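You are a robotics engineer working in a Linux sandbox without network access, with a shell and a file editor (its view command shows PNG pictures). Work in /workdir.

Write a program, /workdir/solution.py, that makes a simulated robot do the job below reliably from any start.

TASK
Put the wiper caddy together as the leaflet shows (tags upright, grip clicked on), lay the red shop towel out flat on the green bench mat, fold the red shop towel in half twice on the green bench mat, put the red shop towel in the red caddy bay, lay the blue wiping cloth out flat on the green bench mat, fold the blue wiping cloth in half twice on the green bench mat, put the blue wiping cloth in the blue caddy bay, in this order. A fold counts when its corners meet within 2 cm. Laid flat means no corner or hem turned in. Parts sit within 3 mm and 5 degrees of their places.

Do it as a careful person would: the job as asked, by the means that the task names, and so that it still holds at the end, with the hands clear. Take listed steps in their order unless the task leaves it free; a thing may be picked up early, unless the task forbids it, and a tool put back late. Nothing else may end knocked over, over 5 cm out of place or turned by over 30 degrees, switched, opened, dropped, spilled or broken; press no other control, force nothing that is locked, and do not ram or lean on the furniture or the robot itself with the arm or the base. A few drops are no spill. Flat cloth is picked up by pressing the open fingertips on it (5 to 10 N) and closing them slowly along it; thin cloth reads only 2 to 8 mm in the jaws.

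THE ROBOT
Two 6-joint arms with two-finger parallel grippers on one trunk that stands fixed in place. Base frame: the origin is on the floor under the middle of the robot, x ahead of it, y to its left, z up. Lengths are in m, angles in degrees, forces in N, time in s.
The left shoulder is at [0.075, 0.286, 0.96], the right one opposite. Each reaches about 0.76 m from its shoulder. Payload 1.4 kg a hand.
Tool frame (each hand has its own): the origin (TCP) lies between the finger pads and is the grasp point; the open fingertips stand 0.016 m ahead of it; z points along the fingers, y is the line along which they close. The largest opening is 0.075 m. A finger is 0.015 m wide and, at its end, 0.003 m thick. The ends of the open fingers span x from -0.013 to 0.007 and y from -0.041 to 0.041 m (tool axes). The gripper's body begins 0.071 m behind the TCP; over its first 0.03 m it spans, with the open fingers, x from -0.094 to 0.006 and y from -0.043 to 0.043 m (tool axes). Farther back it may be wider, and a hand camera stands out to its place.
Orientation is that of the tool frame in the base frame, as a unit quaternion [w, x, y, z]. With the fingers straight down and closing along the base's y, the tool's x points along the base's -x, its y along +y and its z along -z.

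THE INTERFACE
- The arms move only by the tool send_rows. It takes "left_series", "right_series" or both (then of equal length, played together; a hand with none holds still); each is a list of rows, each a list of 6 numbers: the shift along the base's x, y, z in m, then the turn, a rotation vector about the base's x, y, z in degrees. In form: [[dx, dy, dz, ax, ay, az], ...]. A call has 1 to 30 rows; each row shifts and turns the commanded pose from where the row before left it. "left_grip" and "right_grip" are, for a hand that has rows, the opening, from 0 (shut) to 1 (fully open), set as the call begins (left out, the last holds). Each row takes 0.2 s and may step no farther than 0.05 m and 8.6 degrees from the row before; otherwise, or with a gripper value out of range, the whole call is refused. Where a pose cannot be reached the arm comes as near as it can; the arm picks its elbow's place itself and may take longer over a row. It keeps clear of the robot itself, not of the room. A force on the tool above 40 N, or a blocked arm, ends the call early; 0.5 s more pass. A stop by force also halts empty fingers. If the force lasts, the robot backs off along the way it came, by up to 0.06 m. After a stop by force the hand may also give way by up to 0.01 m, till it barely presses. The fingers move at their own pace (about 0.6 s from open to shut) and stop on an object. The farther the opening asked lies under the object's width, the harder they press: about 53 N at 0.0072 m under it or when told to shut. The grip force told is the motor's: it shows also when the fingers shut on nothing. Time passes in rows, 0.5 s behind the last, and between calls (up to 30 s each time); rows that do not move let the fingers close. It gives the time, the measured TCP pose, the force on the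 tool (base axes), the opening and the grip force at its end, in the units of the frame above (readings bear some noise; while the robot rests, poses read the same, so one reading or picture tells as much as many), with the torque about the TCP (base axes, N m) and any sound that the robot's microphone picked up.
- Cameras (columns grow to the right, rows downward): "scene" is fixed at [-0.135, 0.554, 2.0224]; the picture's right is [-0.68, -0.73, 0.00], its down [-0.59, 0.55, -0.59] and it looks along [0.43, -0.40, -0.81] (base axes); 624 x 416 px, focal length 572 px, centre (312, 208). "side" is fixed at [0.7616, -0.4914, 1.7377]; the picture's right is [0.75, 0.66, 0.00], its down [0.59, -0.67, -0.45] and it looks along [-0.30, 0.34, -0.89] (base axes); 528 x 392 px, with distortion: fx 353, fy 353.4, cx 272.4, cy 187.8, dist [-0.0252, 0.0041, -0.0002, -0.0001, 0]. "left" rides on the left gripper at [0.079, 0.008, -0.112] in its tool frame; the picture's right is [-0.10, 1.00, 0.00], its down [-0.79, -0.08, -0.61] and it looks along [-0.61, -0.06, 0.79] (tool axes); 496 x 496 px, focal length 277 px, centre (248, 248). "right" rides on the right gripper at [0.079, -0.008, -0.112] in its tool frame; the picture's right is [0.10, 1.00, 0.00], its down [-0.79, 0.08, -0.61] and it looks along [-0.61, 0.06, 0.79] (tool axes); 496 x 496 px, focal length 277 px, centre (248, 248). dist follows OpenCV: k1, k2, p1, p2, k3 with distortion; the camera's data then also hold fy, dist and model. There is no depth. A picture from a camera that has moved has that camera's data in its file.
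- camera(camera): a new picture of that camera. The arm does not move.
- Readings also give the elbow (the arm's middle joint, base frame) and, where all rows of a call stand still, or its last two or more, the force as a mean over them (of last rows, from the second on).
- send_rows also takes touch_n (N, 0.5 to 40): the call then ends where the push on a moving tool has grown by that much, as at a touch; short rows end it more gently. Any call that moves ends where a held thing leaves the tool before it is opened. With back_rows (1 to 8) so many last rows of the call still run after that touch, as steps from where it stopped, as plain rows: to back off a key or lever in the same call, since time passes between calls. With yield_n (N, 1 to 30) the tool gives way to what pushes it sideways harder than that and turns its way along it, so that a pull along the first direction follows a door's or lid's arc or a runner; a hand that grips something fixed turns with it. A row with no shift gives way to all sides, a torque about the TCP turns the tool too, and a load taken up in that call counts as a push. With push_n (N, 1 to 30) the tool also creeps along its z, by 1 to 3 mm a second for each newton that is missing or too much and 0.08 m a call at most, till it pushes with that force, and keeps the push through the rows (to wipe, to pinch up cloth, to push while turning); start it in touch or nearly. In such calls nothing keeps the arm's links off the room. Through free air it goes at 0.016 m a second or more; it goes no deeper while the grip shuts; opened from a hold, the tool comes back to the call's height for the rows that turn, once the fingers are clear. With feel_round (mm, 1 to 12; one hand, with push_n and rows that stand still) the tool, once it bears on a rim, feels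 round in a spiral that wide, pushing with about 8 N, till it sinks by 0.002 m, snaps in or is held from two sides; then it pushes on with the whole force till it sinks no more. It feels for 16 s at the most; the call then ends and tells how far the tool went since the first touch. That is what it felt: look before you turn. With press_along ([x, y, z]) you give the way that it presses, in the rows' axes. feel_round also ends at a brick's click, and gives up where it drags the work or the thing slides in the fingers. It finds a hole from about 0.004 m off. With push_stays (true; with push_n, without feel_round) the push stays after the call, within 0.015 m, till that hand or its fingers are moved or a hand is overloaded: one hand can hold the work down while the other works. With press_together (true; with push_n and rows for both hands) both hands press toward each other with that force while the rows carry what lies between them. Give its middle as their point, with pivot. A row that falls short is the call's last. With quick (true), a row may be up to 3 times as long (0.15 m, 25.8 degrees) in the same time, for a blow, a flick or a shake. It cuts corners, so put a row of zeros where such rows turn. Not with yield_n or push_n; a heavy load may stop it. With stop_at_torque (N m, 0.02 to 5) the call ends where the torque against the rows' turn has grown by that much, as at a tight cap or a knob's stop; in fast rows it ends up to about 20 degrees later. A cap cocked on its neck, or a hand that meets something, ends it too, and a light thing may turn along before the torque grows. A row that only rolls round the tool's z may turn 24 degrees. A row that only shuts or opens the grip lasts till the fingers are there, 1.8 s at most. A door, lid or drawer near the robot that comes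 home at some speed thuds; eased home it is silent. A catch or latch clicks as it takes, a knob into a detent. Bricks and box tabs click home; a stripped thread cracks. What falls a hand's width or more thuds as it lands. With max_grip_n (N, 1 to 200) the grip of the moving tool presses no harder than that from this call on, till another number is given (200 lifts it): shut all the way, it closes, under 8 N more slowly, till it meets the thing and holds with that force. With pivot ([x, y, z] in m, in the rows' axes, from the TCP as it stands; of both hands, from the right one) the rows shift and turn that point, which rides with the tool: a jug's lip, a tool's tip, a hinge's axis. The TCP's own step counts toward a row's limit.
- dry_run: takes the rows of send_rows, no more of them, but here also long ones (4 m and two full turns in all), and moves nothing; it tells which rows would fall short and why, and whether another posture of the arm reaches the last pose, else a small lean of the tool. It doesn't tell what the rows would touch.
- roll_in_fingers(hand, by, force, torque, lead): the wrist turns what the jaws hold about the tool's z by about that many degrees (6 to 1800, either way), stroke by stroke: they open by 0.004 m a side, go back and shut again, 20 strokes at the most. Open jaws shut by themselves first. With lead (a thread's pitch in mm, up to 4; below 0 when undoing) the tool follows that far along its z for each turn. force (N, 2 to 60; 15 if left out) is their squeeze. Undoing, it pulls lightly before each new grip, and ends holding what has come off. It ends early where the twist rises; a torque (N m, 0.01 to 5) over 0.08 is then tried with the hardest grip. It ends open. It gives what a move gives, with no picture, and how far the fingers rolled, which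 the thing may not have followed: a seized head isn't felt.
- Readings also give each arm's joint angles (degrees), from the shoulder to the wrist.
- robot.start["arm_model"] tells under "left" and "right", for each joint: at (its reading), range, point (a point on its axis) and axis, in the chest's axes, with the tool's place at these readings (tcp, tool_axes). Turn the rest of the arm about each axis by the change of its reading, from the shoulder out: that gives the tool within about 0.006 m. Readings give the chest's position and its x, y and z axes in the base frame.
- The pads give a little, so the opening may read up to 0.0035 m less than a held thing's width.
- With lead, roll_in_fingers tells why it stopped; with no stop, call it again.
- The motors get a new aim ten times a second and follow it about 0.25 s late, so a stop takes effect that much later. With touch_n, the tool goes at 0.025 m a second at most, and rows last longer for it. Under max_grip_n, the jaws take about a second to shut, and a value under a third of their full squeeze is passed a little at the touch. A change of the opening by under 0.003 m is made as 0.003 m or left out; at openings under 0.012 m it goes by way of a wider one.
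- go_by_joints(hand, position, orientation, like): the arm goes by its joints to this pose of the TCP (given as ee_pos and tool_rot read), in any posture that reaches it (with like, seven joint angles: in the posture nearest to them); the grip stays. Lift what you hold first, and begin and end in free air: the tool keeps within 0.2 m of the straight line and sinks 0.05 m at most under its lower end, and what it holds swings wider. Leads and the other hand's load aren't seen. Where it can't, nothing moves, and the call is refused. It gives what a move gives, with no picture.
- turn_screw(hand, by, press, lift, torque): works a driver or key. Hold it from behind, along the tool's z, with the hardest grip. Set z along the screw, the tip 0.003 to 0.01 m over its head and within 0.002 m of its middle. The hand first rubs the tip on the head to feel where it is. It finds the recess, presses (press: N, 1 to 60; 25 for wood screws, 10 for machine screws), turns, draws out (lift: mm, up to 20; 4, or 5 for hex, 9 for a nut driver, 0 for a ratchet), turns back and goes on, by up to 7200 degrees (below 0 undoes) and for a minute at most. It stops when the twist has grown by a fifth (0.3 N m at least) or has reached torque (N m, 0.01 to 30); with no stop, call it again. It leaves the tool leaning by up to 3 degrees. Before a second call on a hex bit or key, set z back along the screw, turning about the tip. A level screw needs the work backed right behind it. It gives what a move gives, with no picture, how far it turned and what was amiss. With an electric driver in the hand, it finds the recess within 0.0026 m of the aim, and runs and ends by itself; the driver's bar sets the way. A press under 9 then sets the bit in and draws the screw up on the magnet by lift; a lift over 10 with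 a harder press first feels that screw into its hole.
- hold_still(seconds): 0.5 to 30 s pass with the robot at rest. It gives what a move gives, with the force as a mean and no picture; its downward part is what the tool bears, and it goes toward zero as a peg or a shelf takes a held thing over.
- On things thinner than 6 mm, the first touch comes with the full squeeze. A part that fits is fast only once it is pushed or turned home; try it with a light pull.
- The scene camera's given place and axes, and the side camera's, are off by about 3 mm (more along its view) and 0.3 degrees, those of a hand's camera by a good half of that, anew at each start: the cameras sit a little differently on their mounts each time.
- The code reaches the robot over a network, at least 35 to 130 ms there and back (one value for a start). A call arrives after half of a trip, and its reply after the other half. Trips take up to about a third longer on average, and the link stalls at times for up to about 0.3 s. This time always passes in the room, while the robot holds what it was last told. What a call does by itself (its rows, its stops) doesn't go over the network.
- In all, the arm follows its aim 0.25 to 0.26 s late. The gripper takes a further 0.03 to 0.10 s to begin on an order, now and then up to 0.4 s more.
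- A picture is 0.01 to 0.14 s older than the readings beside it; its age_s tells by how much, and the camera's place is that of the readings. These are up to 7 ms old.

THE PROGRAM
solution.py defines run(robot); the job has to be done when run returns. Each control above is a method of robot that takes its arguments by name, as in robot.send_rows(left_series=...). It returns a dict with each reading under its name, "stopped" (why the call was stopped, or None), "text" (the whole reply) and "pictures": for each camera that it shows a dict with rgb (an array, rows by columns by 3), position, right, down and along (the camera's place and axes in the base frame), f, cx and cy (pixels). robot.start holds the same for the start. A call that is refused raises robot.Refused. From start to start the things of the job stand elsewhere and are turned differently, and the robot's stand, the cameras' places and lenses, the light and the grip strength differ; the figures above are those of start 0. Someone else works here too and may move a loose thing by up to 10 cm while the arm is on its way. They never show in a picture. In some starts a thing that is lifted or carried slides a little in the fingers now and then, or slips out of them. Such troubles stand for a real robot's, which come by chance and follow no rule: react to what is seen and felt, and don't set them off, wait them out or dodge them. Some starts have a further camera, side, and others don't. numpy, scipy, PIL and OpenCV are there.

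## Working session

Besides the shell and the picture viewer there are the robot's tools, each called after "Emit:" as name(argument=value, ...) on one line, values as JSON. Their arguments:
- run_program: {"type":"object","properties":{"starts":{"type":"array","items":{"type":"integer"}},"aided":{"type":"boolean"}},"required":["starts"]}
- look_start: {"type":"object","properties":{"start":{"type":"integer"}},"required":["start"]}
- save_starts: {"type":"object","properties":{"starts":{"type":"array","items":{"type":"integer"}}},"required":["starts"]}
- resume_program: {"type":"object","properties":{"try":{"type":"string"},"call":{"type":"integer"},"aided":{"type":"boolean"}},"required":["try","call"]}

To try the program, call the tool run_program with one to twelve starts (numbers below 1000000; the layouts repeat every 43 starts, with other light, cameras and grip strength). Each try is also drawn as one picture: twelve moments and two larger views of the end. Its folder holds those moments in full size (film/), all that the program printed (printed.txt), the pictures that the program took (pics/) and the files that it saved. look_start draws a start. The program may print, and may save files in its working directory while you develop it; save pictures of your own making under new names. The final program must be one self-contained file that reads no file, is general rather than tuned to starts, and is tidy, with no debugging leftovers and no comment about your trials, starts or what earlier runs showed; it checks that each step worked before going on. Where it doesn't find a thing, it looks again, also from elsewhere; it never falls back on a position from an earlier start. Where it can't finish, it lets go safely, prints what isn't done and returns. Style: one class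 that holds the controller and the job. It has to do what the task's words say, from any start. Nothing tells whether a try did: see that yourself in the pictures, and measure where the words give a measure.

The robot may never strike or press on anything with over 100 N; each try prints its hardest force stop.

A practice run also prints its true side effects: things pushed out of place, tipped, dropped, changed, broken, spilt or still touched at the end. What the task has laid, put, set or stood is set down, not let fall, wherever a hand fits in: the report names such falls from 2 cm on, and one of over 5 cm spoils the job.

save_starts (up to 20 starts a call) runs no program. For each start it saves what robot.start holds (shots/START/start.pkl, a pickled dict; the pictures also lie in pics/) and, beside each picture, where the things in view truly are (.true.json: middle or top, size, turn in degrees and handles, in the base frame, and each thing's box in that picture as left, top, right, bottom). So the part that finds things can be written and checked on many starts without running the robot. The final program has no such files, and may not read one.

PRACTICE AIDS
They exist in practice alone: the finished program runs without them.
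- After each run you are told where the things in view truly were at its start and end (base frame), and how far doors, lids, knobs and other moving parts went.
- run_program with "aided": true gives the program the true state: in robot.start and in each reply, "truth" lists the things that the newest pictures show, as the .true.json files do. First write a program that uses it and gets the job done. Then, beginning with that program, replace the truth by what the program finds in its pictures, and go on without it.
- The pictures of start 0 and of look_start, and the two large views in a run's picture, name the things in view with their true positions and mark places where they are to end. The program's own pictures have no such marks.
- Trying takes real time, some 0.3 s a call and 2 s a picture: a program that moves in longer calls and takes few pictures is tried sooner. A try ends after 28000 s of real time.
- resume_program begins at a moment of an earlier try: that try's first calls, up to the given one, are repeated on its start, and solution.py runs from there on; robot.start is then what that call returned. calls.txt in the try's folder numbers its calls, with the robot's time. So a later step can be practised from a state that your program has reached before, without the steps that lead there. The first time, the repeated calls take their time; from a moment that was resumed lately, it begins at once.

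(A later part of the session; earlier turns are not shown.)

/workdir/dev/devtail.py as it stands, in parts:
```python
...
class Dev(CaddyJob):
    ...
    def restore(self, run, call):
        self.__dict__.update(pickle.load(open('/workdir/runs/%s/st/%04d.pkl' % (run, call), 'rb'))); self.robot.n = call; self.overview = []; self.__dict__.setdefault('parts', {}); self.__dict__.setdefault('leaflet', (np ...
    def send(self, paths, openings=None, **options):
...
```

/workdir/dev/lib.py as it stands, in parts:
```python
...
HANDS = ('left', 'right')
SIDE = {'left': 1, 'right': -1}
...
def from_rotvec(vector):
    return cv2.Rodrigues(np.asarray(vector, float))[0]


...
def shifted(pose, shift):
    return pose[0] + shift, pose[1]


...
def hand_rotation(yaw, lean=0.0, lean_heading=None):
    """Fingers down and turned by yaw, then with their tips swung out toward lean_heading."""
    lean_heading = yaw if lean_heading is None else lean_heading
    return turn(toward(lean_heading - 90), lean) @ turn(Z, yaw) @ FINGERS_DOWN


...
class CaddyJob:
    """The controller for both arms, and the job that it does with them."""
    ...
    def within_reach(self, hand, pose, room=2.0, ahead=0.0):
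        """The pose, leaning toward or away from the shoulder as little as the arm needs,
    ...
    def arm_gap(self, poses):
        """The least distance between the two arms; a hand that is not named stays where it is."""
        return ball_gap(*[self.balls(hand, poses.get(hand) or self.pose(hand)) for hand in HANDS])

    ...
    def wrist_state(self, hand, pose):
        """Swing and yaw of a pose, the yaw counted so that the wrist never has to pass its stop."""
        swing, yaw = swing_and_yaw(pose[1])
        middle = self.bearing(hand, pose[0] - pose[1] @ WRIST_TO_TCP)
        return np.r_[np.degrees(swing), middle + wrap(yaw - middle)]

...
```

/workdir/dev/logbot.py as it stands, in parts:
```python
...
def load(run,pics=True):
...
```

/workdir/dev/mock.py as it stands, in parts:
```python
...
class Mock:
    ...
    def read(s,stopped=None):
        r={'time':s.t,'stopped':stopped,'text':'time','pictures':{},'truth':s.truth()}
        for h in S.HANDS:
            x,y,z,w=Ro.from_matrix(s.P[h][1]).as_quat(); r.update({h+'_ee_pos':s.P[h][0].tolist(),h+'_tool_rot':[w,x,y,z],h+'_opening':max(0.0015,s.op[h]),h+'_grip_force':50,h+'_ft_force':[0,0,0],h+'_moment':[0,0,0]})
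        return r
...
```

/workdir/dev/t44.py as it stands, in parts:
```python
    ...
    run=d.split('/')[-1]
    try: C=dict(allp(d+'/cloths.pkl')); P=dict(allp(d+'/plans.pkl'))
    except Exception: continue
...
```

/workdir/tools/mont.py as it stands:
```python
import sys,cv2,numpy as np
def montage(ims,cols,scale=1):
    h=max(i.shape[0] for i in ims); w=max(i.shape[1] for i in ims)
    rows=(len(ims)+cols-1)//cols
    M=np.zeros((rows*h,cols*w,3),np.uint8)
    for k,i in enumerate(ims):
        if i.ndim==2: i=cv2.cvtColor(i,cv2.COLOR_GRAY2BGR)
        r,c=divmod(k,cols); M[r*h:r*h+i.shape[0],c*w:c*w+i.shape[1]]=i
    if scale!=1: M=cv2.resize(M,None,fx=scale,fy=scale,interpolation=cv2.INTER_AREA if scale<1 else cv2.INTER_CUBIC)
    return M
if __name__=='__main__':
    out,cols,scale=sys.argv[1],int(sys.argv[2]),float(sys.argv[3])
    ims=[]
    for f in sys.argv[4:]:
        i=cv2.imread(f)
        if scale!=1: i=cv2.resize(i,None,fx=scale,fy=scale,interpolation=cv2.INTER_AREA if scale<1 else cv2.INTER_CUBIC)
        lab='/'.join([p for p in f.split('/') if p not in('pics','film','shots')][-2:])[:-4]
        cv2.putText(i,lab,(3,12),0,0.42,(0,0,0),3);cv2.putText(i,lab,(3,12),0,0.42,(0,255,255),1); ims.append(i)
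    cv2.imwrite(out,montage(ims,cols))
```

```bash
cd /workdir; cat dev/dv.py | head -60; cat dev/acts.py; cat dev/m.py; cat dev/guard.py; sed -n 1,60p dev/mock.py
```

```text
import sys,pickle,cv2,numpy as np
sys.path.insert(0,'/workdir/dev'); sys.path.insert(0,'/workdir/tools')
from lib import *
from mont import montage
from logbot import load
np.set_printoptions(precision=4,suppress=True,linewidth=200)
def views(run,pics=True):
    out={}
    with open('/workdir/runs/%s/views.pkl'%run,'rb') as f:
        while True:
            try: v=pickle.load(f)
            except Exception: break
            out[v['n']]=v
    for v in out.values(): v['run']=run; v['gain']=next((u['gain'] for u in out.values() if u['name']==v['name'] and u.get('gain') is not None),1)
    if pics:
        for v in out.values(): fill(v)
    return out
def fill(v):
    rgb=cv2.imread('/workdir/runs/%s/im/%04d_%s.png'%(v['run'],v['n'],v['name']))[...,::-1]
    v['image']=rgb.astype(np.float32)*v.get('gain',1); v.update(colour_masks(v['image'])); return v
def bgr(im): return np.ascontiguousarray(np.clip(im,0,255).astype(np.uint8)[...,::-1])
def label(i,t,y=12):
    cv2.putText(i,t,(3,y),0,0.42,(0,0,0),3);cv2.putText(i,t,(3,y),0,0.42,(0,255,255),1); return i
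class Off(CaddyJob):
    def __init__(s,v):
        s.bench=v['bench']; s.caddy=v['caddy']; s.v=v
        s.play={h:np.zeros(6) for h in HANDS}; s.error={h:np.zeros(len(ERROR_SPREAD)) for h in HANDS}
    def pose(s,h): return s.v['hands'][h][0]
    def opening(s,h): return s.v['hands'][h][1]
_fill=fill
def fill(v):
    _fill(v); j=Off(v); name=v['name']
    balls=[b for h in HANDS if h!=name for b in zip(*j.balls(h,j.pose(h)))]
    v['clear']=1-hidden_pixels(v,j.opening(name) if name in HANDS else 0,balls); return v
def true(v,name,key='centre'): return np.array(v['truth'][name][key])-np.array(v['truth']['green bench mat']['top'])+MAT_TOP*Z
NAME = {'red': 'red shop towel', 'blue': 'blue wiping cloth'}
"""acts.py run : one line per start with actions and results"""
import sys,glob,re
for d in sorted(glob.glob('/workdir/runs/%s_start*'%sys.argv[1]),key=lambda d:int(d.split('start')[1])):
    o=[]
    for l in open(d+'/dev.txt'):
        w=l.split()
        if l.startswith('TOP') and len(w)>4: o.append('%s/%s'%(w[1],w[4].lstrip('0')))
        elif l.startswith('ACT'): o.append('['+' '.join(w[1:]).replace('0.0','').replace('1.0','').replace('stretch','S').replace('lay ','L')+']')
        elif w and w[0] in ('CRASH','ASTRAY'): o.append(w[0])
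        elif 'STOP' in l: o.append('!'+w[1])
    print(d.split('start')[1]+':',''.join(o))
def run(robot):
    j=Dev(robot); j.calibrate(); col='blue'; j.nm=NAME[col]; j.pics=True; j.force=7; j.squeeze=200; j.held=[]; robot.k=3; robot.draw(); body(j,col)

_run = run
def run(robot):
    try: _run(robot)
    except Exception:
        say('CRASH', traceback.format_exc())
        if 'mock' in os.getcwd(): raise
"""kinematic mock: python3 dev/mock.py [start]"""
import sys,os,pickle,shutil,numpy as np,cv2,time
sys.path.insert(0,'/workdir'); import solution as S
from scipy.spatial.transform import Rotation as Ro
class Refused(Exception): pass
class Mock:
    Refused=Refused
    def __init__(s):
        s.st=pickle.load(open('/workdir/shots/0/start.pkl','rb')); s.t=0; s.P={}; s.op={h:0.075 for h in S.HANDS}
        for h in S.HANDS:
            w,x,y,z=s.st[h+'_tool_rot']; s.P[h]=(np.array(s.st[h+'_ee_pos']),Ro.from_quat([x,y,z,w]).as_matrix())
        s.mount={h:S.compose(S.inverse(s.P[h]),S.CaddyJob.given_camera(s.st['pictures'][h])) for h in S.HANDS}
        s.rng=np.random.default_rng(0); s.k=0; s.draw(); s.start=dict(s.read(),pictures={c:s.pic(c) for c in s.st['pictures']})
    def draw(s):
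        s.map=np.full((1600,1200,3),170,np.uint8)
        def poly(p,c): cv2.fillPoly(s.map,[((np.array(p)+[0.425,0.8])*1000).astype(np.int32)],c)
        sq=np.array([[1,1],[-1,1],[-1,-1],[1,-1]])
        poly(sq*0.165,(50,120,90)); poly(sq*S.PATCH_HALF+[0.04-0.097,-0.305],(190,50,50)); poly(sq*S.PATCH_HALF+[0.04+0.097,-0.305],(60,100,200))
        c=(170,60,60) if int(sys.argv[1] if len(sys.argv)>1 else 0)%2==0 else (60,100,190)
        if s.k==0: poly(sq*0.07+s.rng.normal(0,0.02,(4,2))+[-0.06,0.33],c)
        else: poly(sq*0.13@S.turn(S.Z,s.rng.normal(0,20)/s.k**2)[:2,:2]+s.rng.normal(0,0.03,(4,2))/s.k**3,c)
    def pic(s,c):
        p=dict(s.st['pictures'][c]); cam=S.compose(s.P[c],s.mount[c]) if c in S.HANDS else S.CaddyJob.given_camera(p)
        p['position']=cam[0]; p['right'],p['down'],p['along']=cam[1].T; H,W=p['rgb'].shape[:2]
        v={'camera':cam,'focus':np.array([p['f']]*2),'centre':np.array([p['cx'],p['cy']])-0.5,'lens':np.array(p.get('dist',[0,0])[:2],float)}
        g=S.on_plane(v,np.dstack(np.meshgrid(np.arange(W),np.arange(H))),0.743)
        p['rgb']=cv2.GaussianBlur(cv2.remap(s.map,((g[...,:2]+[0,0.8])*1000).astype(np.float32),None,1,borderValue=(150,150,150)),(0,0),0.7); return p
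    def truth(s):
        return [dict(name=n,centre=[0.4,0,0.75],top=[0.425,0,0.742],own_corners=[[0.4,0,0.75]]*4,lies_open=0.5,yaw=0,tilt=0) for n in ('green bench mat','red shop towel','blue wiping cloth','divider','red tag','blue tag','carry grip')]
    def read(s,stopped=None):
        r={'time':s.t,'stopped':stopped,'text':'time','pictures':{},'truth':s.truth()}
        for h in S.HANDS:
            x,y,z,w=Ro.from_matrix(s.P[h][1]).as_quat(); r.update({h+'_ee_pos':s.P[h][0].tolist(),h+'_tool_rot':[w,x,y,z],h+'_opening':max(0.0015,s.op[h]),h+'_grip_force':50,h+'_ft_force':[0,0,0],h+'_moment':[0,0,0]})
        return r
    def camera(s,camera): return {'pictures':{camera:s.pic(camera)},'truth':s.truth()}
    def hold_still(s,seconds): s.t+=seconds; return s.read()
    def send_rows(s,**k):
        laid=False
        for h in S.HANDS:
            rows=k.get(h+'_series',[]); assert len(rows)<=30
            if h+'_grip' in k:
                assert rows; laid|=s.op[h]==0 and k[h+'_grip']>0 and s.P[h][0][2]<0.78; s.op[h]=k[h+'_grip']*0.075
            for r in rows:
                f=3 if k.get('quick') else 1
                assert S.length(r[:3])<=0.05*f and S.length(r[3:])<=8.6*f
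                s.P[h]=S.nudged(s.P[h],np.r_[r[:3],np.radians(r[3:])])
            if rows: n=len(rows)
        if laid: s.k+=1; s.draw()
        s.t+=0.6+0.2*n; return s.read()
d='/tmp/mock/x_start%s'%(sys.argv[1] if len(sys.argv)>1 else 0); shutil.rmtree(d,True); os.makedirs(d); os.chdir(d)
t=time.time(); m=Mock(); S.run(m); print('ok sim %.0f real %.0f'%(m.t,time.time()-t))
```

```bash
cd /workdir/dev; cat > t50.py <<'E'
"""predicted arm gap for pull_apart strokes vs stops"""
from dv import *
import glob,re
for d in sorted(glob.glob('/workdir/runs/050_start*')):
    run=d.split('/')[-1]; L=open(d+'/dev.txt').read().split('\n')
    plans={}
    try:
        f=open(d+'/plans.pkl','rb')
        while True:
            n,P=pickle.load(f); plans[n]=P
    except Exception: pass
    top=None
    for i,l in enumerate(L):
        if l.startswith('TOP'): top=int(l.split()[1])
        if l.startswith('ACT S 0 9') and top in plans and L[i+1].startswith('STROKE'):
            st=pickle.load(open(d+'/st/%04d.pkl'%top,'rb')); j=CaddyJob.__new__(CaddyJob); j.__dict__.update(st); P=plans[top]
            g=[j.arm_gap({h:j.within_reach(h,shifted(p,z*Z),1.0) for h,p in P.items()}) for z in (0,0.03,0.06,0.1,0.15)]
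            S={h:j.within_reach(h,(np.array([-0.13,0.13*SIDE[h],0.33]),hand_rotation(-20*SIDE[h])),4.0) for h in HANDS}
            def path(z):
                o=[]
                for t in np.linspace(0,1,11):
                    Q={}
                    for h in HANDS:
                        a,b=[np.r_[p[0],j.wrist_state(h,p)] for p in (S[h],shifted(P[h],z*Z))]; s=a+(b-a)*t
                        Q[h]=j.within_reach(h,(s[:3],from_rotvec(np.radians(s[3:6]))@hand_rotation(s[6])),1.0)
                    o.append(j.arm_gap(Q))
                return round(min(o)*1000)
            stops=[re.sub(r'.*STOP','',x)[:60].replace('stopped in','')+':'+x.split()[1] for x in L[i:i+14] if 'STOP' in x]
            print(run,top,(np.array(g)*1000).round().astype(int),path(0.15),path(0.05),{h[0]:((P[h][0][:2]*1000).round().tolist(),j.wrist_state(h,P[h])[[0,1,3]].round().tolist()) for h in HANDS},stops)
E
python3 t50.py | sed 's/\.0//g'
```

```text
050_start196 269 [27 23  8  3 -7] -7 1 {'l': ([133, 120], [-10, 2, 80]), 'r': ([-114, 134], [0, -0, -40])} []
050_start196 279 [29 27 13  7 -5] -5 1 {'l': ([132, 118], [-10, 2, 80]), 'r': ([-113, 131], [0, -0, -40])} []
050_start196 531 [ 35  27  20  13 -13] -13 7 {'l': ([-150, -121], [0, -0, 40]), 'r': ([87, -128], [-3, -9, -20])} []
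050_start196 541 [19 19 19 13 -3] -3 -1 {'l': ([-134, -124], [-6, 8, 40]), 'r': ([102, -127], [-3, -9, -20])} []
050_start196 606 [20 15 11  5 -6] -6 12 {'l': ([-93, -136], [-6, 8, 40]), 'r': ([132, -141], [17, -10, 60])} []
050_start196 616 [21 17 12  4 -5] -5 14 {'l': ([-99, -138], [-6, 8, 40]), 'r': ([144, -138], [17, -10, 60])} []
050_start197 269 [42 42 47 52 60] 51 44 {'l': ([115, 137], [-10, -0, -89]), 'r': ([120, -107], [0, -0, 91])} [' None:hover']
050_start197 295 [ 39  26  11  -9 -17] -17 -3 {'l': ([-74, 117], [-10, -2, -80]), 'r': ([145, 109], [0, -0, -80])} []
050_start197 305 [ 34  20   4  -4 -13] -13 -1 {'l': ([-90, 119], [-10, -2, -80]), 'r': ([146, 110], [0, -0, -80])} []
050_start197 622 [21 21 21 21 21] 21 21 {'l': ([42, 153], [0, -10, -0]), 'r': ([-97, 128], [26, 15, -60])} []
050_start198 266 [ 20  12   3 -10 -34] -34 -30 {'l': ([111, 117], [0, -20, 0]), 'r': ([-94, 130], [20, -3, 80])} []
050_start198 401 [32 32 32 22  0] 0 21 {'l': ([100, 133], [0, -10, -0]), 'r': ([-140, 103], [0, -0, -40])} []
050_start198 441 [43 37 31 22  1] 1 1 {'l': ([107, 133], [0, -0, 80]), 'r': ([-130, 127], [0, -0, -40])} []
050_start198 450 [27 19 14  4 -6] -6 15 {'l': ([106, 138], [0, -10, 0]), 'r': ([-136, 125], [0, -0, -40])} []
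050_start198 531 [31 25 22 -1 -6] -6 3 {'l': ([120, 129], [0, -0, 80]), 'r': ([-128, 128], [0, -0, -40])} []
050_start199 236 [55 55 55 55 56] 51 51 {'l': ([58, 89], [-10, -2, -80]), 'r': ([101, -141], [10, 2, 100])} [' None:hover']
050_start199 255 [51 44 38 31  8] -4 -4 {'l': ([73, 91], [-10, 2, 80]), 'r': ([-150, 105], [0, -0, -40])} []
050_start199 263 [52 45 38 29 11] -7 -7 {'l': ([67, 95], [-10, 2, 80]), 'r': ([-147, 108], [0, -0, -40])} []
050_start200 291 [38 34 30 21 10] -7 -7 {'l': ([112, 141], [-10, -2, 100]), 'r': ([-104, 147], [0, -0, -40])} []
050_start200 299 [30 30 30 30 35] 33 30 {'l': ([84, 145], [-10, 1, -97]), 'r': ([56, -90], [0, -0, 83])} ['  row 16 (left hand): the arm was blocked (arm nea:hover']
050_start200 320 [19 13  8  0 -5] -5 10 {'l': ([121, 138], [-13, -15, -40]), 'r': ([-110, 136], [0, -0, -40])} []
050_start200 328 [20 15 10  4 -5] -5 12 {'l': ([-122, -111], [0, -0, 40]), 'r': ([114, -111], [7, -19, 20])} []
050_start200 357 [56 51 43 32 17] -11 -11 {'l': ([78, 110], [-10, 2, 80]), 'r': ([-137, 122], [0, -0, -40])} []
050_start200 391 [20 14  6 -3 -9] -9 9 {'l': ([132, 125], [-13, -15, -40]), 'r': ([-109, 128], [0, -0, -40])} []
050_start200 419 [20 12  4  0  5] -11 -11 {'l': ([106, 121], [0, -0, 80]), 'r': ([-138, 113], [-0, 10, 0])} []
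050_start200 455 [35 29 25 17 10] -2 -2 {'l': ([148, 142], [-10, -2, 100]), 'r': ([-86, 151], [0, -0, -40])} []
050_start200 550 [22 17 12  5 -4] -4 14 {'l': ([112, 130], [-7, -19, -20]), 'r': ([-122, 125], [0, -0, -40])} []
050_start200 631 [23 18 11  1 -2] -4 -4 {'l': ([-155, -103], [-3, 9, 20]), 'r': ([83, -107], [-3, -9, -20])} []
050_start201 260 [22 19 16 12  7] -10 -10 {'l': ([10, 138], [-20, 3, 80]), 'r': ([-101, 119], [20, 3, 100])} []
050_start201 268 [19 16 11  5  1] -12 -12 {'l': ([-25, 148], [-20, 3, 80]), 'r': ([-133, 132], [9, 5, 120])} [' None:lift_off']
050_start201 326 [34 30 23 16  4] -5 -5 {'l': ([112, 132], [-10, -2, 100]), 'r': ([-117, 123], [0, -0, 0])} [' None:lift_off']
050_start201 389 [26 20 13  9 -4] -7 -7 {'l': ([125, 115], [-10, -2, 100]), 'r': ([-114, 121], [0, -0, 0])} [' None:lift_off']
050_start201 397 [ 17  12   6  -3 -10] -10 8 {'l': ([-107, -125], [0, -0, 40]), 'r': ([132, -129], [7, -19, 20])} []
050_start201 426 [20 15  9  3 -4] -4 11 {'l': ([86, 110], [-13, -15, -40]), 'r': ([-133, 113], [0, -0, -40])} []
050_start201 434 [23 18 13  4 -5] -5 14 {'l': ([105, 109], [-7, -19, -20]), 'r': ([-135, 114], [0, -0, -40])} []
050_start201 474 [32 26 20 11  3] -4 -4 {'l': ([141, 127], [-10, -2, 100]), 'r': ([-101, 131], [0, -0, -20])} [' None:lift_off']
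050_start201 505 [58 51 43 32 17] -9 -9 {'l': ([88, 112], [-10, 2, 80]), 'r': ([-135, 120], [0, -0, -40])} []
050_start201 513 [27 22 16  9 -2] -2 17 {'l': ([93, 114], [-7, -19, -20]), 'r': ([-147, 119], [0, -0, -40])} []
050_start201 541 [19 19 14  5 -5] -5 16 {'l': ([104, 119], [0, -20, 0]), 'r': ([-137, 118], [0, -0, -40])} []
050_start201 549 [17 17 12  4 -6] -6 14 {'l': ([103, 120], [0, -20, 0]), 'r': ([-137, 120], [0, -0, -40])} []
050_start201 593 [22 18 14  7 -3] -3 16 {'l': ([-77, -125], [-9, 5, 60]), 'r': ([141, -115], [7, -19, 20])} []
050_start201 649 [35 29 23 13  1] -6 -6 {'l': ([124, 116], [-10, -2, 100]), 'r': ([-112, 125], [0, -0, -20])} [' None:lift_off']
050_start201 659 [ 18  10   2  -7 -11] -11 5 {'l': ([127, 114], [-13, -15, -40]), 'r': ([-115, 127], [0, -0, -40])} [' None:lift_off']
050_start202 252 [ 24  17   9  -2 -16] -16 10 {'l': ([-76, -105], [-26, -15, -60]), 'r': ([108, -103], [13, -15, 40])} []
050_start202 260 [17 17 17 16 15] 15 17 {'l': ([139, -82], [-35, -20, -60]), 'r': ([-41, -124], [0, -0, -20])} []
050_start202 442 [36 31 25 16  9] -7 -7 {'l': ([-152, -101], [-3, 9, 20]), 'r': ([88, -125], [-6, -8, -40])} []
050_start202 449 [38 38 38 40 50] 45 38 {'l': ([101, 119], [0, -0, -91]), 'r': ([95, -123], [10, -0, 89])} [' None:hover']
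050_start202 471 [19 14  8  2 -2] -2 10 {'l': ([-127, -121], [0, -0, 20]), 'r': ([112, -141], [7, -19, 20])} []
050_start203 246 [17 13  8  2  2] 2 10 {'l': ([120, 141], [-7, -19, -20]), 'r': ([-107, 136], [6, 8, -40])} []
050_start203 451 [36 29 23 13  0] -3 -3 {'l': ([-131, -108], [-6, 8, 40]), 'r': ([99, -112], [-6, -8, -40])} []
050_start203 486 [ 25  16   3 -19 -43] -43 9 {'l': ([-111, -132], [-13, -15, -40]), 'r': ([128, -123], [7, -19, 20])} []
050_start203 524 [ 21  13   6  -3 -16] -16 8 {'l': ([129, 128], [-13, -15, -40]), 'r': ([-113, 128], [0, -0, -40])} []
050_start203 564 [21 15  8 -1 -9] -9 10 {'l': ([128, 141], [-17, -10, -60]), 'r': ([-101, 133], [0, -0, -40])} [' None:lift_off']
050_start203 594 [52 47 42 26  6] 5 5 {'l': ([99, 110], [0, -0, 80]), 'r': ([-143, 100], [0, -0, -40])} []
050_start203 627 [19 14 10  4 -8] -8 11 {'l': ([129, 117], [-17, -10, -60]), 'r': ([-109, 126], [6, 8, -40])} []
050_start203 661 [17 17 16 10  0] 0 17 {'l': ([-150, -104], [0, -0, 40]), 'r': ([88, -106], [0, -20, -0])} []
050_start219 465 [ 38  31  21  -5 -12] -12 1 {'l': ([75, 103], [0, -0, 80]), 'r': ([-156, 96], [0, -0, -20])} []
050_start219 495 [ 39  29  18   5 -18] -39 -39 {'l': ([-119, -115], [-17, -10, -60]), 'r': ([88, -102], [-7, -19, -20])} []
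050_start219 502 [49 49 49 49 49] 49 49 {'l': ([-112, 126], [-10, -0, -90]), 'r': ([-112, -119], [10, 0, 90])} ['  row 15 (left hand): the arm was blocked (arm nea:hover']
050_start223 306 [34 25 15  2 10] -17 -17 {'l': ([112, 138], [-10, 2, 80]), 'r': ([-111, 105], [-9, 5, 60])} []
050_start223 313 [32 32 32 32 29] 29 32 {'l': ([91, 141], [0, -0, -20]), 'r': ([-127, 94], [13, 15, -40])} []
050_start223 347 [ 23  13   4 -23 -60] -60 7 {'l': ([124, 146], [0, -10, 0]), 'r': ([-110, 137], [10, -2, 80])} []
050_start223 404 [ 18  18  13   0 -11] -11 2 {'l': ([-104, -125], [-6, 8, 40]), 'r': ([136, -110], [0, -10, 0])} []
050_start223 556 [21 21 21 20  5] -14 -14 {'l': ([-87, -130], [-6, 8, 40]), 'r': ([116, -135], [0, -0, -40])} []
050_start226 306 [ 40  26  10  -6 -18] -18 16 {'l': ([-102, -108], [-49, 9, -100]), 'r': ([142, -104], [0, -0, 0])} []
050_start226 335 [60 60 60 60 56] -8 -8 {'l': ([-113, 113], [-17, 10, 60]), 'r': ([107, 121], [0, -0, -80])} []
050_start226 371 [31 31 31 31 31] 31 31 {'l': ([-98, 131], [0, -0, -85]), 'r': ([-76, -113], [10, 1, 95])} [' None:hover']
050_start226 489 [41 41 27  2 -6] -6 27 {'l': ([-101, -116], [-43, 25, -120]), 'r': ([132, -118], [0, -0, -0])} []
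050_start226 585 [53 53 53 39 16] 16 29 {'l': ([-62, -98], [-49, 9, -100]), 'r': ([159, -118], [0, -10, -0])} []
050_start226 642 [37 37 37 39 42] 39 37 {'l': ([107, 120], [-20, -2, -85]), 'r': ([130, -119], [-20, -2, -85])} ['  row 19 (left hand): the arm was blocked (arm nea:hover']
```

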